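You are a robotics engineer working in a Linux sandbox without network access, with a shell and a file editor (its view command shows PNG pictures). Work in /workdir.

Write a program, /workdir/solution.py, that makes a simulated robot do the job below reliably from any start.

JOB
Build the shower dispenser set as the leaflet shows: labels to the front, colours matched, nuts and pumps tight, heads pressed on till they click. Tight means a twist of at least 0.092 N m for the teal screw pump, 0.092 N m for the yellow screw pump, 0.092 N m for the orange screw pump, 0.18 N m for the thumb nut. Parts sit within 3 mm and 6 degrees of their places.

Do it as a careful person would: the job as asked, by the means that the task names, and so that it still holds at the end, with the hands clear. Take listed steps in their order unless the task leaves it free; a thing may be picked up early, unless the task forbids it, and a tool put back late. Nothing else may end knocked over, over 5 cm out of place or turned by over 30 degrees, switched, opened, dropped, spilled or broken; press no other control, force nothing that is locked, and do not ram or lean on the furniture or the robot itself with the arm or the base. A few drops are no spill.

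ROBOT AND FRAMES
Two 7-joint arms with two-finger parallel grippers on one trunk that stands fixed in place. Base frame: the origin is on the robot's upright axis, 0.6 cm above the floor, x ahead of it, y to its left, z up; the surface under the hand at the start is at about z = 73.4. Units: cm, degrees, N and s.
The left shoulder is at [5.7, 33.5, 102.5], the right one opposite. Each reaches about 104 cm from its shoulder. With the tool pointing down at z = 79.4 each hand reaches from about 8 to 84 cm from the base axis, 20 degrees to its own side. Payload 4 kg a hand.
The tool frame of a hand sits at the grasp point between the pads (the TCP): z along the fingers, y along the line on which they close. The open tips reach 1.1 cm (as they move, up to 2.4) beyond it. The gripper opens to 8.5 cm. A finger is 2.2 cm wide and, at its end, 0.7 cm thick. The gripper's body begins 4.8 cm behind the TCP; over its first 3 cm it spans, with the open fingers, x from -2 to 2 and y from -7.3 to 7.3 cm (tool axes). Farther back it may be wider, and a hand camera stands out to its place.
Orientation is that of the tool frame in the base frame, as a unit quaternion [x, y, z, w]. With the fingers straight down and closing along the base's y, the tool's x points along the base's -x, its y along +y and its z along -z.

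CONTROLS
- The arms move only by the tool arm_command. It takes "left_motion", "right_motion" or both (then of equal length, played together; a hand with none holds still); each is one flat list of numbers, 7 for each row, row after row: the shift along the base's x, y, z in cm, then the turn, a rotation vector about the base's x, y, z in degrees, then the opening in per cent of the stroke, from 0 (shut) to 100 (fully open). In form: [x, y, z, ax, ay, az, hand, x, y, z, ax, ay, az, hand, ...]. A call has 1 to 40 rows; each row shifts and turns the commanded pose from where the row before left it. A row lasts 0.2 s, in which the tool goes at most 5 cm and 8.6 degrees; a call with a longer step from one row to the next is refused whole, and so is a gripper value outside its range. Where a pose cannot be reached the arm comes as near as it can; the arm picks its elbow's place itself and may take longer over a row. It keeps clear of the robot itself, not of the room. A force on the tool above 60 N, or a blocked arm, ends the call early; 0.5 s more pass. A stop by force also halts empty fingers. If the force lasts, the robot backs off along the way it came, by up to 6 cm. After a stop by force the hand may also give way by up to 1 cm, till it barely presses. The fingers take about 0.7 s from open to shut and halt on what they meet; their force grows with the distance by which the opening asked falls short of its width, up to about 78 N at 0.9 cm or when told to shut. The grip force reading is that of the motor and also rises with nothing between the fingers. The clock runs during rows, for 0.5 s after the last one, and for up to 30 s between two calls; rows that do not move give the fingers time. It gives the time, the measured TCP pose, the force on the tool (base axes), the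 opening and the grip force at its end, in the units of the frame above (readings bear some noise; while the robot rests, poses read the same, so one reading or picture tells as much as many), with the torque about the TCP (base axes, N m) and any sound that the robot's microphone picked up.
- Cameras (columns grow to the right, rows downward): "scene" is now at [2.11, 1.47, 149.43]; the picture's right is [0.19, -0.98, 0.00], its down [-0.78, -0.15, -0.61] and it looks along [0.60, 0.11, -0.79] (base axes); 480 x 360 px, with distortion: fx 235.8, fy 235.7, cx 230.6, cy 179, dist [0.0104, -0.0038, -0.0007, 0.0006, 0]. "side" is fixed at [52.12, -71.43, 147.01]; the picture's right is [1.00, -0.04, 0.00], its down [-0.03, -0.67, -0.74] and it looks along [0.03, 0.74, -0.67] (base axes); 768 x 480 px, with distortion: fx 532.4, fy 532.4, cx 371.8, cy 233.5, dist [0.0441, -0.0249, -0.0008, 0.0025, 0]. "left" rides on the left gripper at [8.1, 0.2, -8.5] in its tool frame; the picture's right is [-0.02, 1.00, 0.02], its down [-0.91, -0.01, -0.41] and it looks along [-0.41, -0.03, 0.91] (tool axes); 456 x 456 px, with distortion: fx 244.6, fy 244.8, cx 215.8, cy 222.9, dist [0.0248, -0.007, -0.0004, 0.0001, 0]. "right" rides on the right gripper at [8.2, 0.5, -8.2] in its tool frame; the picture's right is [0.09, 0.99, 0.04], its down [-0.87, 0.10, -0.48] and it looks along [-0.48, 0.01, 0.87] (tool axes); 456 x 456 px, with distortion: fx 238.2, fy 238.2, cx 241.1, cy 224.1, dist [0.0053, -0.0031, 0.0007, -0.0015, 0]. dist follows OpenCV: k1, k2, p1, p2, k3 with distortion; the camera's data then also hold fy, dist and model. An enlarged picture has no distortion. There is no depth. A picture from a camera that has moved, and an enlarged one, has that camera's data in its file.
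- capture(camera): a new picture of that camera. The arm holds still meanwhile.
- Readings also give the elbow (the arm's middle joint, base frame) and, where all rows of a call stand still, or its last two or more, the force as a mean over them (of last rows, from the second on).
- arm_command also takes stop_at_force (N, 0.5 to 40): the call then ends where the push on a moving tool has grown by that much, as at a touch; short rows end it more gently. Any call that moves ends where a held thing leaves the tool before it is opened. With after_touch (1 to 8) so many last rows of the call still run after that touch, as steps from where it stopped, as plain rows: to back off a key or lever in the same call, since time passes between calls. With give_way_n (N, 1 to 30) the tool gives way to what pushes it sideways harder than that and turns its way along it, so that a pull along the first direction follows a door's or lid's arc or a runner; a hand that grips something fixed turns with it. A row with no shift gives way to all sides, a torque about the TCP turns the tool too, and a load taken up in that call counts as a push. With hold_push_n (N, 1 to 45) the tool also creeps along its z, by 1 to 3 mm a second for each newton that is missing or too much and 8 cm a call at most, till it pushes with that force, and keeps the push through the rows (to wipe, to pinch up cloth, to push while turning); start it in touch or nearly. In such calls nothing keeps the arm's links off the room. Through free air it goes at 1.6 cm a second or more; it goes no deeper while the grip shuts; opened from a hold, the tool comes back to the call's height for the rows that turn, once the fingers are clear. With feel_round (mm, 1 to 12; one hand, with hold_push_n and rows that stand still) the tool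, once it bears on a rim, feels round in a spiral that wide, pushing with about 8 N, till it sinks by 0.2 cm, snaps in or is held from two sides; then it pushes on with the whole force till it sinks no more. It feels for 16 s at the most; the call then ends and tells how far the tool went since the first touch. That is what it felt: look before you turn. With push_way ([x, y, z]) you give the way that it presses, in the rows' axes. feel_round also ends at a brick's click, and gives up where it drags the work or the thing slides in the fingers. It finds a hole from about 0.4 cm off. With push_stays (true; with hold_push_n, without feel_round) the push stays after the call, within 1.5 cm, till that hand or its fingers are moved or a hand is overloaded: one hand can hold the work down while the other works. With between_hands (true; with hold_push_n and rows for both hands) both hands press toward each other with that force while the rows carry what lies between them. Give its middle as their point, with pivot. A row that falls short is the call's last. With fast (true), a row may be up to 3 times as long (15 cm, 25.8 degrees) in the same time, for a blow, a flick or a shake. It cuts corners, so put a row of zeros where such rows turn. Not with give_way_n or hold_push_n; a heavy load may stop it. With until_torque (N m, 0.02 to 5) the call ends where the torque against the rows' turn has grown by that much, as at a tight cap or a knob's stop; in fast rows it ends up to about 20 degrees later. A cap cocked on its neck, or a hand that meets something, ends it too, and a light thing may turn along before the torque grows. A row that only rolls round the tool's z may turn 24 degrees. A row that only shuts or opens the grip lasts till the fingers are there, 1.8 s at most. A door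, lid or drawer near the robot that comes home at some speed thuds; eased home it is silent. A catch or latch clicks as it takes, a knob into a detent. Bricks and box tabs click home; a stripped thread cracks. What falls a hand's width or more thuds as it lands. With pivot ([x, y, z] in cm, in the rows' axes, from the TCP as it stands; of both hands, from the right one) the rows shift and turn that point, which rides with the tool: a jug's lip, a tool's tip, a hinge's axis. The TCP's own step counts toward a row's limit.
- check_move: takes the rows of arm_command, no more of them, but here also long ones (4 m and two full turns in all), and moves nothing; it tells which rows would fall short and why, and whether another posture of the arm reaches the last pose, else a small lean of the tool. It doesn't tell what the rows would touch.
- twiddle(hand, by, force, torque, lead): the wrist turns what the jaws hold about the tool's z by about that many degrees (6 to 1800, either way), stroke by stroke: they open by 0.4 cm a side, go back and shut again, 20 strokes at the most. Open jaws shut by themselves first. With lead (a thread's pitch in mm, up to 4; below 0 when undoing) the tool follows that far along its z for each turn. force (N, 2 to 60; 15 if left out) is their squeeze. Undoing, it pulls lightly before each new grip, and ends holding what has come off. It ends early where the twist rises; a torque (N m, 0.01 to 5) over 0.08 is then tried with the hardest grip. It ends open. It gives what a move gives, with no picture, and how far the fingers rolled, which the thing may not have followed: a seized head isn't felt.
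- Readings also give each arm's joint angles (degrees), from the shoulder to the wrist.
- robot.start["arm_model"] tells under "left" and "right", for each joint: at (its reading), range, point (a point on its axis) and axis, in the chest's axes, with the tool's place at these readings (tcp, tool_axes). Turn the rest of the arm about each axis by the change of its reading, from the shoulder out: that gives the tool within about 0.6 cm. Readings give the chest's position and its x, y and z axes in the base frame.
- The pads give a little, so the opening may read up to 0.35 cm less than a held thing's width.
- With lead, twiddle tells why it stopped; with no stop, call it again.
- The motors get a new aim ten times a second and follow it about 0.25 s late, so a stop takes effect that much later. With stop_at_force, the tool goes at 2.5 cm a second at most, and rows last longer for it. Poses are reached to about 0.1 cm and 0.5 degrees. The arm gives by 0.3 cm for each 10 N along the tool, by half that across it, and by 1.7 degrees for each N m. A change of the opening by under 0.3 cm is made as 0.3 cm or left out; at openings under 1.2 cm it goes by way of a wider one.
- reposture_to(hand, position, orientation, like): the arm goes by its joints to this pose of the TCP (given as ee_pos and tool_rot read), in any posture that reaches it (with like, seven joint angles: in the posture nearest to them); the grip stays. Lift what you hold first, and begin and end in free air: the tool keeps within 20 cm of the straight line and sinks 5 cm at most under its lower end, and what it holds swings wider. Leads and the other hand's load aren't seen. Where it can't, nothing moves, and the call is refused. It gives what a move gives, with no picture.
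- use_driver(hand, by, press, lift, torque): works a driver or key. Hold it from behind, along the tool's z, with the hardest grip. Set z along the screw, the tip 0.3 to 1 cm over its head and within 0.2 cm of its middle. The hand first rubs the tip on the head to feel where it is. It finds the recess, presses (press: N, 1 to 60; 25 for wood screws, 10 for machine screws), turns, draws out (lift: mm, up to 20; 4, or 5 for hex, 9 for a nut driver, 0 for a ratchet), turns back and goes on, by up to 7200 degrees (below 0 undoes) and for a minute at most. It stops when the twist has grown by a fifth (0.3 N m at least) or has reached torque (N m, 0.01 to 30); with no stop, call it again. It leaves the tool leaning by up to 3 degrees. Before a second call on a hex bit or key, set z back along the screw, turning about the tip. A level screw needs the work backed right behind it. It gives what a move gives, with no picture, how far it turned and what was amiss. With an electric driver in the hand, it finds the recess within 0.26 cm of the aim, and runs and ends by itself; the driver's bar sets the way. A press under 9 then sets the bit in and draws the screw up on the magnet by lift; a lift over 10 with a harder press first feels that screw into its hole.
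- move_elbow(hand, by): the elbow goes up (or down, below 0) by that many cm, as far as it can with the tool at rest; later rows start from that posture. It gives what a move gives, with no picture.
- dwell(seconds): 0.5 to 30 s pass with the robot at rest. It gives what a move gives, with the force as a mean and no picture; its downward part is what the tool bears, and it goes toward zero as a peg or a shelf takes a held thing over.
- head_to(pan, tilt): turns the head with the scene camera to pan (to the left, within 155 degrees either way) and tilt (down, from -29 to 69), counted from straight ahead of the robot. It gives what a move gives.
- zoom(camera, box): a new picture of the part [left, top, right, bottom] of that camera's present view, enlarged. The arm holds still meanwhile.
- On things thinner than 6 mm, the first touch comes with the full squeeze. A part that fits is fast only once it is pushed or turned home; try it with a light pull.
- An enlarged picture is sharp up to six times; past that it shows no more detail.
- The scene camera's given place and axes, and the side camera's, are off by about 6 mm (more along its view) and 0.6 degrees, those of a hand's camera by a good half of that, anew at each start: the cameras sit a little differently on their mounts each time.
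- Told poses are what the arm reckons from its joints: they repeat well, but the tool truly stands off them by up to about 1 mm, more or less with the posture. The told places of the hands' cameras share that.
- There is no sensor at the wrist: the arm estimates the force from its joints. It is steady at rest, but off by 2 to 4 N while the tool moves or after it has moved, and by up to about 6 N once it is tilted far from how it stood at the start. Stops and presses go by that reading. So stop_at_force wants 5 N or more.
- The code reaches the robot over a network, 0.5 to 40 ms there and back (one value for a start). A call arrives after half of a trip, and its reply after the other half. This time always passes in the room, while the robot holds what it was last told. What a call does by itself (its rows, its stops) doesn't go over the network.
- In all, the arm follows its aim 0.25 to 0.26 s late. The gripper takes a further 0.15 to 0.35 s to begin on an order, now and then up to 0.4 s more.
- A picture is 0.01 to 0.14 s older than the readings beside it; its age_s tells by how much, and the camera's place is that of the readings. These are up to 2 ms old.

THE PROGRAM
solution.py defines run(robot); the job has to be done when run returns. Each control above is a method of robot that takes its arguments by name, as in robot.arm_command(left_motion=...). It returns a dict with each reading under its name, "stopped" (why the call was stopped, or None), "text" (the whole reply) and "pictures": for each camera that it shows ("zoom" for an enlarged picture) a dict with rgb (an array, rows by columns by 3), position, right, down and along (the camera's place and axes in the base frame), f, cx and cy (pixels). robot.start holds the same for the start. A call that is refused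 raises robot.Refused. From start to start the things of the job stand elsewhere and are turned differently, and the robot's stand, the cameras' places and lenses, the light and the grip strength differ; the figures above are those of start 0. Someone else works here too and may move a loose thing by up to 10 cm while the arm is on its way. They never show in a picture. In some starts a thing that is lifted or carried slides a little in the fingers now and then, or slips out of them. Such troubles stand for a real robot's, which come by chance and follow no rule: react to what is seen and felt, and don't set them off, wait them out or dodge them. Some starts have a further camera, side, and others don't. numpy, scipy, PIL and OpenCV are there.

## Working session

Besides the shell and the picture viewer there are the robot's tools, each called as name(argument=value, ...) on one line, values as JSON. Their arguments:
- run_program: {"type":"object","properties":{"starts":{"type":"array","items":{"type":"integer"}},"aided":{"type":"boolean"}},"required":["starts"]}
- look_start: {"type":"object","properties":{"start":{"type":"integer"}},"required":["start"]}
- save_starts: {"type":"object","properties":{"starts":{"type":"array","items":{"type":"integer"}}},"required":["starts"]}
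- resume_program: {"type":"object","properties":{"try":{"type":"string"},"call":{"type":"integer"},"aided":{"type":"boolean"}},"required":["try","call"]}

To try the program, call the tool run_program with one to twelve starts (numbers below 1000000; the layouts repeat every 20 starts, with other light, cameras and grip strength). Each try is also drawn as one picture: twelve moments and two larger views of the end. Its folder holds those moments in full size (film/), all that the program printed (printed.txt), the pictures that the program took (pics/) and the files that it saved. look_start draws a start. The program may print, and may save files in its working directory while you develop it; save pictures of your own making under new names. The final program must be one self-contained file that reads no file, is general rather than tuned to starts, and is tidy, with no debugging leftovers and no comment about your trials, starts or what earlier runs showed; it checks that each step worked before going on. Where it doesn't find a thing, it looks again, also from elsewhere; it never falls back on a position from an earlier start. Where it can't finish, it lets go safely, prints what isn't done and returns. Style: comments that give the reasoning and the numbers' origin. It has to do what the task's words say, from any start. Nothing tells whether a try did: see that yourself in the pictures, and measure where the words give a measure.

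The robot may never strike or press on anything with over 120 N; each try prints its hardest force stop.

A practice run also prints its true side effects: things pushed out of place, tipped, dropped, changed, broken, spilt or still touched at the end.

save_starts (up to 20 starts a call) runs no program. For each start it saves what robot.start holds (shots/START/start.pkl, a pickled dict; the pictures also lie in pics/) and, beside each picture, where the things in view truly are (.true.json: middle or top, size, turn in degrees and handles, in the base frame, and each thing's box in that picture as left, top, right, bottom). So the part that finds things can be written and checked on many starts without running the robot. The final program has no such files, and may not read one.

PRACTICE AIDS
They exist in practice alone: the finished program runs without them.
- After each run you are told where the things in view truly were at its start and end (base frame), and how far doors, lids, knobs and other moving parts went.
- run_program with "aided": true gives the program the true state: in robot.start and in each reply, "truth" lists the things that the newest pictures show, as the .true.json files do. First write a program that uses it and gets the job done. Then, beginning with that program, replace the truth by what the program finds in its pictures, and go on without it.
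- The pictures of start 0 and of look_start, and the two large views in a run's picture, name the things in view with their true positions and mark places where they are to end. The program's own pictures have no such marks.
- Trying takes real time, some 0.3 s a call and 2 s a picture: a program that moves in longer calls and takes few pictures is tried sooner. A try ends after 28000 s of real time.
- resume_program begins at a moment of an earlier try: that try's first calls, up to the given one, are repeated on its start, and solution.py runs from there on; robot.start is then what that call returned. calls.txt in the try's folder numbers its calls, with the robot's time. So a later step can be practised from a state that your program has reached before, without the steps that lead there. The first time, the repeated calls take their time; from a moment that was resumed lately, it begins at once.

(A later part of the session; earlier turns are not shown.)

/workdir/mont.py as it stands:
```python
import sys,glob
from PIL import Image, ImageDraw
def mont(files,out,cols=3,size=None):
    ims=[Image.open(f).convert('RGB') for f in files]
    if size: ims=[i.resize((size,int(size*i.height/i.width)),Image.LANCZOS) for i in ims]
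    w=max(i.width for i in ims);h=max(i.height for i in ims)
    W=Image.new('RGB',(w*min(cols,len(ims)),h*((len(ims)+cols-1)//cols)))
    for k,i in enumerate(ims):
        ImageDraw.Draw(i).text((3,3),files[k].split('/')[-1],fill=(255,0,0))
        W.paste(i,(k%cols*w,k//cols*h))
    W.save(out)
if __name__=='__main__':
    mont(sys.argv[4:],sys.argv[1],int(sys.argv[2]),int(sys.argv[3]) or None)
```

```bash
cd /workdir; cat > lg2 <<'EOF'
#!/bin/sh
# lg2 run from-pattern to-pattern
sed -n "/$2/,/$3/p" runs/$1/log.txt | grep -v "^  File\|^    \S\|^Traceback\|^SETBACK\|refit_stand\|see_stand\| check q" | sed 's/ size [0-9.]* / /; s/  */ /g; s/; the commanded pose is now the measured one//; s/arm_command //' | cut -c1-${4:-230}
EOF
chmod +x lg2; grep "DROP\|inspect fit.*yaw\|^plan\|^[a-z ]*: " runs/023_start43/log.txt | grep -v ": dropped" | sed 's/.*inspect/ insp/; s/  */ /g' | cut -c1-130
```

```text
plan drip dish left cost 0.0 w 0.3 lean 0 to [54.91 -6.64 75.78] yaw 115 tilt 0
DROP drip dish [39.23 12.96 7.55] from end 24.77606928542504
 insp fit009 drip dish [38.83 14.57 76.39] yaw 106 tilt 176
plan drip dish right cost 6.9 w 0.3 lean 38 to [40.37 17. 83.38] yaw 0 tilt 80
drip dish: the fingers did not close on it squarely
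 insp fit014 drip dish [38.53 14.68 74.76] yaw 104 tilt 0
plan drip dish left cost 0.0 w 0.3 lean 0 to [54.89 -6.71 75.78] yaw 115 tilt 0
plan bamboo grid left cost 0.5 w 3.5 lean 0 to [54.9 -6.59 76.16] yaw 115 tilt 0
DROP bamboo grid [52.98 -6.83 7.53] from end 1.9711948864385787
 insp fit031 bamboo grid [48.83 -8.37 74.91] yaw -64 tilt 0
plan bamboo grid left cost 2.0 w 3.5 lean 0 to [54.86 -6.71 76.16] yaw -65 tilt 0
plan teal flask left cost 1.1 w 4.4 lean 0 to [57.43 1.5 75.78] yaw -65 tilt 0
DROP teal flask [59.43 19.91 20.64] from end 18.501112810937165
 insp fit047 teal flask [63.29 22.92 77.01] yaw -165 tilt 90
plan teal flask left cost 8.1 w 4.4 lean 30 to [ 40. -17. 74.79] yaw -60 tilt 0
plan teal flask left cost 0.0 w 4.4 lean 0 to [57.39 1.38 75.78] yaw -65 tilt 0
 insp fit063 yellow flask [65.91 17.54 74.85] yaw 168 tilt 0
plan yellow flask left cost 0.0 w 4.4 lean 0 to [60.01 -4.11 75.78] yaw -65 tilt 0
DROP yellow flask [59.89 -4.09 13.47] from end 0.06517803549954339
 insp fit069 yellow flask [59.4 -2.86 86.37] yaw 25 tilt 169
plan yellow flask right cost 5.3 w 4.4 lean 34 to [42. -3.56 77.01] yaw 0 tilt 90
yellow flask: the fingers did not close on it squarely
 insp fit074 yellow flask [60.29 -4.42 75.89] yaw -64 tilt 0
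 insp fit078 orange flask [65.58 38.21 85.67] yaw -81 tilt 180
plan orange flask right cost 9.3 w 2.3 lean 60 to [42. -3.56 77.01] yaw 0 tilt 90
orange flask: a finger met something on the way down
 insp fit083 orange flask [65.49 38.49 74.79] yaw 6 tilt 0
plan orange flask left cost 1.8 w 4.4 lean 8 to [ 62.8 -10.13 75.78] yaw -65 tilt 0
DROP orange flask [63.84 15.4 22.49] from end 25.49537940163821
 insp fit090 orange flask [70.22 -7.27 77.01] yaw -142 tilt 90
plan orange flask right cost 12.3 w 4.4 lean 0 RELAY to [ 42. -14.44 77.01] yaw 180 tilt 90
plan orange flask right cost 5.5 w 4.4 lean 45 to [60. 15. 74.79] yaw 60 tilt 0
plan orange flask left cost 1.8 w 4.4 lean 8 to [ 62.82 -10.15 75.78] yaw -65 tilt 0
plan lock bar left cost 0.9 w 3.9 lean 2 to [60.21 -4.39 84.81] yaw -65 tilt 0
DROP lock bar [50.5 20.2 14.98] from end 23.400449924007198
 insp fit118 lock bar [50.91 23.32 76.16] yaw 86 tilt 1
plan lock bar left cost 0.1 w 3.9 lean 1 to [60.2 -4.49 84.81] yaw -65 tilt 0
plan first thumb nut right cost 0.0 w 2.4 lean 0 to [55.5 5.67 85.31] yaw -5 tilt 0
DROP first thumb nut [53.04 3.06 14.46] from end 3.567656493602487
 insp fit133 first thumb nut [53.01 -4.61 77.75] yaw 115 tilt 65
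 insp fit135 first thumb nut [61.93 -4.59 82.38] yaw 85 tilt 90
 insp fit137 first thumb nut [53.83 -3.14 78.45] yaw -65 tilt 83
 insp fit139 first thumb nut [53.31 30.49 76.17] yaw 176 tilt 46
 insp fit142 first thumb nut [ 74.63 -28.29 76.9 ] yaw 90 tilt 47
 insp fit144 first thumb nut [ 37.79 -29.89 76. ] yaw 155 tilt 90
 insp fit147 first thumb nut [53.05 34.78 76.2 ] yaw -5 tilt 57
 insp fit149 first thumb nut [ 59.19 -44.54 76. ] yaw 136 tilt 90
first thumb nut: it is nowhere to be seen
 insp fit155 first thumb nut [54.13 -3.82 77.71] yaw 115 tilt 66
 insp fit158 first thumb nut [52.6 -0.56 78.15] yaw -65 tilt 83
 insp fit160 first thumb nut [53.28 30.43 76.25] yaw 176 tilt 46
 insp fit163 first thumb nut [ 69.33 -30.4 84.39] yaw -106 tilt 72
 insp fit167 first thumb nut [52.66 34.59 75.83] yaw -4 tilt 57
 insp fit169 first thumb nut [ 58.8 -44.22 76. ] yaw 136 tilt 90
first thumb nut: it is nowhere to be seen
 insp fit175 first thumb nut [53.26 -3.95 77.68] yaw -65 tilt 62
 insp fit176 first thumb nut [56.47 -4.2 79.82] yaw 115 tilt 55
first thumb nut: neither arm can take it there
plan second thumb nut right cost 0.0 w 2.4 lean 0 to [ 64.91 -14.58 85.31] yaw 25 tilt 0
DROP second thumb nut [ 60.12 -17.37 13.98] from end 5.518192749755083
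 insp fit182 second thumb nut [57.07 -9. 79. ] yaw 116 tilt 68
 insp fit184 second thumb nut [ 48.51 -27.33 74.79] yaw 0 tilt 0
 insp fit185 second thumb nut [ 48.6 -27.35 74.79] yaw 0 tilt 0
plan second thumb nut right cost 0.0 w 2.4 lean 0 to [ 64.91 -14.58 85.31] yaw 25 tilt 0
plan teal pump right cost 0.2 w 2.9 lean 0 to [57.63 1.06 85.38] yaw 145 tilt 0
DROP teal pump [ 57.85 -24.14 22.75] from end 25.170750911684518
 insp fit199 teal pump [ 55.47 -23.18 76.35] yaw -127 tilt 90
plan teal pump left cost 5.8 w 2.9 lean 30 to [57.61 1.08 85.38] yaw 145 tilt 0
plan yellow pump right cost 0.2 w 2.9 lean 0 to [60.2 -4.43 85.38] yaw 115 tilt 0
DROP yellow pump [ 57.2 -30.01 22.74] from end 25.788368336240456
 insp fit213 yellow pump [ 55.7 -24.5 76.31] yaw 161 tilt 82
plan yellow pump left cost 5.5 w 2.9 lean 29 to [60.23 -4.57 85.38] yaw -5 tilt 0
 insp fit226 orange pump [ 63.96 -30.97 84.82] yaw 147 tilt 0
plan orange pump right cost 0.2 w 2.9 lean 0 to [ 62.84 -10.1 85.38] yaw -65 tilt 0
DROP orange pump [62.8 -9.95 24.64] from end 0.08490126059418161
 insp fit231 orange pump [ 62.84 -10.19 86.41] yaw 116 tilt 0
plan teal head right cost 0.2 w 2.1 lean 0 to [57.64 1.09 87.78] yaw -65 tilt 0
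DROP teal head [56.21 -2.38 17.04] from end 3.812257094916047
 insp fit239 teal head [54.96 -5.29 77.62] yaw -70 tilt 1
 insp fit240 teal head [54.96 -5.3 77.64] yaw -70 tilt 0
plan teal head left cost 5.3 w 2.1 lean 15 to [57.63 1.12 87.78] yaw -65 tilt 0
plan yellow head right cost 0.2 w 2.1 lean 0 to [60.2 -4.44 87.78] yaw -65 tilt 0
DROP yellow head [ 54.74 -24.22 12.36] from end 20.50202982371262
 insp fit254 yellow head [ 65.53 -17.57 76.77] yaw -106 tilt 127
plan yellow head right cost 21.3 w 4.3 lean 30 RELAY to [43.33 -8.54 75.85] yaw -120 tilt 90
yellow head: the fingers did not close on it squarely
 insp fit259 yellow head [ 65.17 -17.34 76.8 ] yaw -107 tilt 127
plan yellow head right cost 21.6 w 4.3 lean 31 RELAY to [43.33 -8.54 75.85] yaw -120 tilt 90
plan yellow head right cost 6.7 w 4.3 lean 45 to [48.46 19.06 74.79] yaw 150 tilt 0
plan yellow head left cost 0.2 w 2.1 lean 0 to [60.26 -4.56 87.78] yaw -65 tilt 0
plan orange head right cost 0.9 w 2.1 lean 0 to [ 62.84 -10.06 87.78] yaw -65 tilt 0
DROP orange head [ 44.06 -20.02 7.71] from end 21.29995253271442
 insp fit283 orange head [ 34.67 -24.38 75.94] yaw 15 tilt 90
plan orange head right cost 6.9 w 4.3 lean 45 to [49. 21.09 74.79] yaw 0 tilt 0
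orange head: it slipped out of the fingers
 insp fit291 orange head [46.62 15.81 76.63] yaw -49 tilt 180
plan orange head right cost 6.7 w 4.3 lean 45 to [48.73 22.38 75.85] yaw 60 tilt 90
plan orange head left cost 6.6 w 4.3 lean 45 to [ 43.94 -25.54 74.79] yaw -120 tilt 0
orange head: the left arm fell short of its aim
 insp fit299 orange head [48.3 22.13 75.91] yaw 60 tilt 90
plan orange head left cost 6.8 w 4.3 lean 45 to [ 43.94 -25.54 74.79] yaw -120 tilt 0
orange head: the left arm fell short of its aim
```

```bash
cd /workdir && ./lg2 023_start48 "DROP lock bar" "plan teal pump" 200 | grep -v "^== \|survey"; ./lg2 023_start48 "DROP yellow pump" "neither" 200| grep -v "^== \|survey"; ./lg2 023_start48 "DROP orange head" "FAILED" 420| grep -v "^== \|survey"
```

```text
DROP lock bar [51.8 17.49 16.86] from end 1.567354694554664
lock bar: dropped
lock bar(2) 0.91; lock bar(2) 0.91; inspect fit094 lock bar [47.82 22.61 74.99] yaw 27 tilt 0
plan lock bar left cost 5.9 w 3.8 lean 0 RELAY to [33. 5. 74.96] yaw -90 tilt 0
 fit095 look q=0.94 d [-0.03 -0.01 -0.07 -0.36 0. 0.01] at [47.79 22.6 74.93] yaw 26.7 0.2s
 fit096 look q=0.86 d [-0.03 0.02 -0.01 0.69 0.26 0. ] at [47.77 22.62 74.92] yaw 26.7 0.1s
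 route [(55, 26, 4), (55, 26, 16), (32, -3, 16), (32, -3, 5)]
 fit097 see_load q=0.79 d [ 0.03 0.01 0.3 -0.32 2.05 0.14] at [-8.87 -0.02 2.69] yaw 0.1 0.1s
 fit098 <genexpr> q=0.79 d [ 0. 0. -0. -0.07 0.02 0. ] at [-8.86 -0.02 2.69] yaw 0.1 0.1s
 fit099 <genexpr> q=0.79 d [ 0. 0. -0. -0.07 0.02 0. ] at [-8.86 -0.02 2.69] yaw 0.1 0.2s
plan lock bar left cost 0.0 w 3.8 lean 0 to [49.83 15.46 84.79] yaw 16 tilt 0
 fit100 look q=0.96 d [ 0.12 0.01 -0.05 0.1 0.62 -0.24] at [33.12 5.01 74.91] yaw -90.2 0.1s
 fit101 look q=0.94 d [-0.05 -0. 0.01 0. -1.08 -0.03] at [33.07 5.01 74.92] yaw -90.3 0.1s
 route [(33, 8, 4), (33, 8, 16), (46, 14, 16), (46, 14, 15)]
 #491 t=976 {} l [33.07, 8.11, 79.86] F [-0.6, 0.5, 0.1] M [-0.16, -0.07, -0.12] w 0.0 31.9 stopped in row 1 (left hand): the held thing left the tool
lock bar: it slipped out of the fingers
lock bar(2) 0.89; lock bar(2) 0.89; inspect fit104 lock bar [33.18 5. 74.97] yaw 89 tilt 0
plan lock bar left cost 0.0 w 3.8 lean 0 to [49.84 15.44 84.79] yaw -164 tilt 0
 fit105 look q=0.96 d [ 0.01 0.03 -0.03 0.18 0.87 -0.01] at [33.19 5.03 74.94] yaw 89.3 0.1s
 fit106 look q=0.92 d [-0.06 -0.01 -0.03 -0.07 -0.78 -0.01] at [33.13 5.02 74.91] yaw 89.3 0.1s
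 route [(33, 1, 4), (33, 1, 16), (52, 16, 16), (52, 16, 15)]
 fit107 see_load q=0.87 d [ 0. -0.04 -0.07 0.22 -0.14 -0.01] at [-3.11 -0.01 2.38] yaw 179.9 0.1s
 fit108 <genexpr> q=0.87 d [ 0. 0. -0. 0.06 0.01 0. ] at [-3.11 -0.01 2.38] yaw 179.9 0.1s
 fit109 <genexpr> q=0.87 d [ 0. 0. -0. 0.06 0.01 0. ] at [-3.11 -0.01 2.38] yaw 179.9 0.2s
 #533 t=1060 {'stop_at_force': 6} l [52.79, 16.23, 89.01] F [-1.2, -0.1, 0.3] M [-0.03, -0.27, 0.04] w 0.53 1.7 stopped in row 4 (left hand): the held thing left the tool
lock bar: it slipped out of the fingers
lock bar: neither arm can come near enough to look
plan teal pump right cost 0.2 w 2.8 lean 0 to [43.96 13.82 85.36] yaw 166 tilt 0
DROP yellow pump [61.84 -8.02 22.36] from end 26.314075336791287
yellow pump: dropped
yellow pump(2) 0.07; yellow pump(2) 0.08; inspect fit132 yellow pump None
yellow pump(2) 0.04; yellow pump(2) 0.41; inspect fit133 yellow pump [ 66.06 -16.72 76.43] yaw 56 tilt 90
yellow pump(2) 0.27; yellow pump(2) 0.31; inspect fit134 yellow pump [ 66.05 -16.71 76.47] yaw 56 tilt 90
DROP orange head [49.4 7.9 14.55] from end 11.171202426534872
orange head: dropped
orange head(4) 0.41; orange head(4) 0.41; inspect fit182 orange head [56.03 -0.22 76.07] yaw -130 tilt 90
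plan orange head left cost 10.8 w 4.2 lean 1 RELAY to [34.9 23.04 76. ] yaw -90 tilt 90
 fit183 look q=0.57 d [-0.07 0.02 0. 0. -0. -0.15] at [55.96 -0.2 76.07] yaw -129.8 0.2s
 fit184 look q=0.69 d [ 0.03 -0.02 0. 0. 0. -0.09] at [55.99 -0.22 76.07] yaw -129.9 0.1s
 route [(54, 0, 4), (54, 0, 12), (32, -3, 12), (33, 22, 12), (33, 22, 5)]
 fit185 see_load q=0.84 d [-0.03 -0.06 0.02 -0.94 -0.18 0. ] at [ 1.29 -1.09 1.33] yaw 88.5 0.1s
 fit186 <genexpr> q=0.86 d [-0. -0. 0.01 -0.15 0.05 -0.06] at [ 1.29 -1.09 1.33] yaw 88.6 0.1s
 fit187 <genexpr> q=0.86 d [-0. -0. 0.01 -0.15 0.05 -0.06] at [ 1.29 -1.09 1.33] yaw 88.6 0.1s
plan orange head right cost 6.7 w 4.2 lean 45 to [41.47 23.07 74.96] yaw 150 tilt 0
 fit188 look q=0.59 d [ 0.06 -0.03 0. 0. 0. 0.19] at [34.96 23.01 76. ] yaw -89.8 0.2s
 fit189 look q=0.51 d [0.06 0.12 0. 0. 0. 3.22] at [35.02 23.13 76. ] yaw -86.6 0.1s
 route [(32, 21, 4), (32, 21, 7), (40, 24, 7), (40, 24, 5)]
 fit190 see_load q=0.77 d [ 0.11 0.06 -0.06 0.1 3.09 1.07] at [-0.64 1.1 2.59] yaw -161.8 0.1s
 fit191 <genexpr> q=0.82 d [ 0.08 -0.04 -0.02 0.97 1.7 0.48] at [-0.56 1.06 2.57] yaw -162.5 0.1s
 fit192 <genexpr> q=0.82 d [ 0.09 -0.04 -0.02 1.13 1.97 0.57] at [-0.55 1.06 2.57] yaw -162.6 0.1s
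plan orange head left cost 0.2 w 2.1 lean 0 to [55.92 16.99 87.71] yaw 13 tilt 0
 #1049 t=2170 {} r [40.6, 24.51, 92.75] F [-1.0, 0.7, 0.3] M [0.15, -0.2, -0.15] w 5.84 0.1 right hand out of reach, approached as far as the arm can: row 4 (row 4: the arm would meet the other arm; short by 2.3 cm and 0.0 degrees)
orange head: the right arm fell short of its aim
 #1052 t=2172 {} r [40.6, 24.5, 92.73] F [-1.2, 1.0, -0.1] M [0.09, -0.24, -0.17] w 6.63 0.1 right hand out of reach, approached as far as the arm can: row 1 (row 1: the arm would meet the other arm; short by 2.3 cm and 0.0 degrees)
orange head: the right arm fell short of its aim
 #1055 t=2176 {} r [40.6, 24.5, 92.74] F [-1.0, 0.9, 0.2] M [0.12, -0.2, -0.17] w 7.42 0.2 right hand out of reach, approached as far as the arm can: row 1 (row 1: the arm would meet the other arm; short by 2.3 cm and 0.0 degrees)
orange head: the right arm fell short of its aim
 #1058 t=2178 {} r [40.6, 24.5, 92.73] F [-1.2, 0.8, 0.0] M [0.12, -0.22, -0.16] w 8.25 0.1 right hand out of reach, approached as far as the arm can: row 1 (row 1: the arm would meet the other arm; short by 2.3 cm and 0.0 degrees)
 ~~~~~~~~^^^
<run_path>.Setback: the right arm fell short of its aim

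FAILED Setback('the right arm fell short of its aim') ['drip dish: it is no longer where it was', 'drip dish: dropped', 'bamboo grid: dropped', 'teal flask: dropped', 'yellow flask: dropped', 'orange flask: dropped', 'lock bar: dropped', 'lock bar: it slipped out of the fingers', 'lock bar: it slipped out of the fingers', 'lock bar: neither arm can come near enough to look', 'teal pump: dropped', 'yellow pump: droppe
```

```bash
cd /workdir && ./lg2 023_start43 "DROP orange head" "END" 420| grep -v "^== \|survey"
```

```text
DROP orange head [ 44.06 -20.02 7.71] from end 21.29995253271442
orange head: dropped
orange head(4) 0.32; orange head(4) 0.32; inspect fit283 orange head [ 34.67 -24.38 75.94] yaw 15 tilt 90
plan orange head right cost 6.9 w 4.3 lean 45 to [49. 21.09 74.79] yaw 0 tilt 0
 fit284 look q=0.61 d [-0.06 -0.09 0. -0. 0. 0.18] at [ 34.62 -24.47 75.94] yaw 15.2 0.2s
 fit285 look q=0.58 d [ 0.04 -0.2 0. -0. -0. -0.29] at [ 34.66 -24.67 75.94] yaw 14.9 0.1s
 route [(34, -27, 4), (34, -27, 7), (47, 20, 7), (47, 20, 5)]
 fit286 see_load q=0.11 d [ 0.29 0.09 0.01 -0.21 -0.52 1.14] at [-0.54 -0.93 2.6 ] yaw -16.7 0.1s
 fit287 <genexpr> q=0.15 d [ 0.68 -0.05 0.46 -0.62 6.97 3.13] at [ 0.14 -0.97 3.06] yaw -11.5 0.1s
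 fit288 <genexpr> q=0.12 d [ 0.26 -0.09 1.14 -0.23 9.47 1.05] at [-0.28 -1.02 3.74] yaw -13.4 0.1s
 #1721 t=3696 {} r [47.5, 20.43, 80.09] F [-1.2, -1.1, 0.0] M [-0.35, 0.02, 0.05] w 0.0 25.8 stopped in row 1 (right hand): the held thing left the tool
orange head: it slipped out of the fingers
orange head(4) 0.61; orange head(4) 0.61; inspect fit291 orange head [46.62 15.81 76.63] yaw -49 tilt 180
plan orange head right cost 6.7 w 4.3 lean 45 to [48.73 22.38 75.85] yaw 60 tilt 90
 fit292 look q=0.56 d [ 0.14 -0.05 0. -0. 0. 0.63] at [46.75 15.77 76.63] yaw -48.0 0.2s
 fit293 look q=0.46 d [ 0.06 -0.1 0. 0. 0. -2.75] at [46.82 15.66 76.63] yaw -50.7 0.1s
 route [(46, 16, 4), (46, 16, 7), (47, 21, 7), (47, 21, 5)]
 fit294 see_load q=0.57 d [ 0.04 -0.07 -0.05 0.28 1.24 -0.24] at [-0.2 -1.11 0.95] yaw -161.6 0.1s
 fit295 <genexpr> q=0.60 d [ 0.05 0. -0.07 -0.03 0.22 0.09] at [-0.15 -1.11 0.88] yaw -161.5 0.1s
 fit296 <genexpr> q=0.60 d [ 0.05 0. -0.07 -0.04 0.22 0.09] at [-0.15 -1.11 0.88] yaw -161.5 0.1s
plan orange head left cost 6.6 w 4.3 lean 45 to [ 43.94 -25.54 74.79] yaw -120 tilt 0
 #1765 t=3819 {} l [49.94, 22.23, 95.24] F [-1.6, -0.2, 0.3] M [-0.16, -0.12, -0.18] w 8.53 0.1 left hand out of reach, approached as far as the arm can: row 10 (row 10: joint 6 at its end (1 is at the shoulder); short by 2.0 cm and 3.0 degrees)
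 #1766 t=3820 {} l [49.98, 22.15, 95.24] F [-1.3, 0.6, 0.6] M [-0.19, -0.07, -0.11] w 8.53 0.1 left hand out of reach, approached as far as the arm can: row 1 (row 1: joint 6 at its end (1 is at the shoulder); short by 1.9 cm and 3.0 degrees)
orange head: the left arm fell short of its aim
orange head(4) 0.40; orange head(4) 0.40; inspect fit299 orange head [48.3 22.13 75.91] yaw 60 tilt 90
plan orange head left cost 6.8 w 4.3 lean 45 to [ 43.94 -25.54 74.79] yaw -120 tilt 0
 #1790 t=3897 {} l [50.31, 20.21, 94.95] F [0.2, 1.1, -1.0] M [-0.25, 0.24, 0.25] w 8.53 0.2 left hand out of reach, approached as far as the arm can: row 12 (row 12: joint 6 at its end (1 is at the shoulder); short by 0.6 cm and 6.0 degrees)
 #1791 t=3898 {} l [50.32, 20.15, 95.05] F [-4.1, 0.4, 0.0] M [-0.22, -0.34, -0.2] w 8.53 0.1 left hand out of reach, approached as far as the arm can: row 1 (row 1: joint 6 at its end (1 is at the shoulder); short by 0.6 cm and 5.0 degrees)
orange head: the left arm fell short of its aim
END bad ['first thumb nut', 'orange head'] ['drip dish: the fingers did not close on it squarely', 'yellow flask: the fingers did not close on it squarely', 'orange flask: a finger met something on the way down', 'first thumb nut: it is nowhere to be seen', 'first thumb nut: it is nowhere to be seen', 'first thumb nut: neither arm can take it there', 'yellow head: the fingers did not close on it squarely', 'orange he
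```

```bash
cd /workdir && python mont.py pics/m.png 1 1400 runs/023_start43/fit009.jpg runs/023_start43/fit133.jpg runs/023_start43/fit254.jpg runs/023_start48/fit134.jpg
```

```text
(no output)
```

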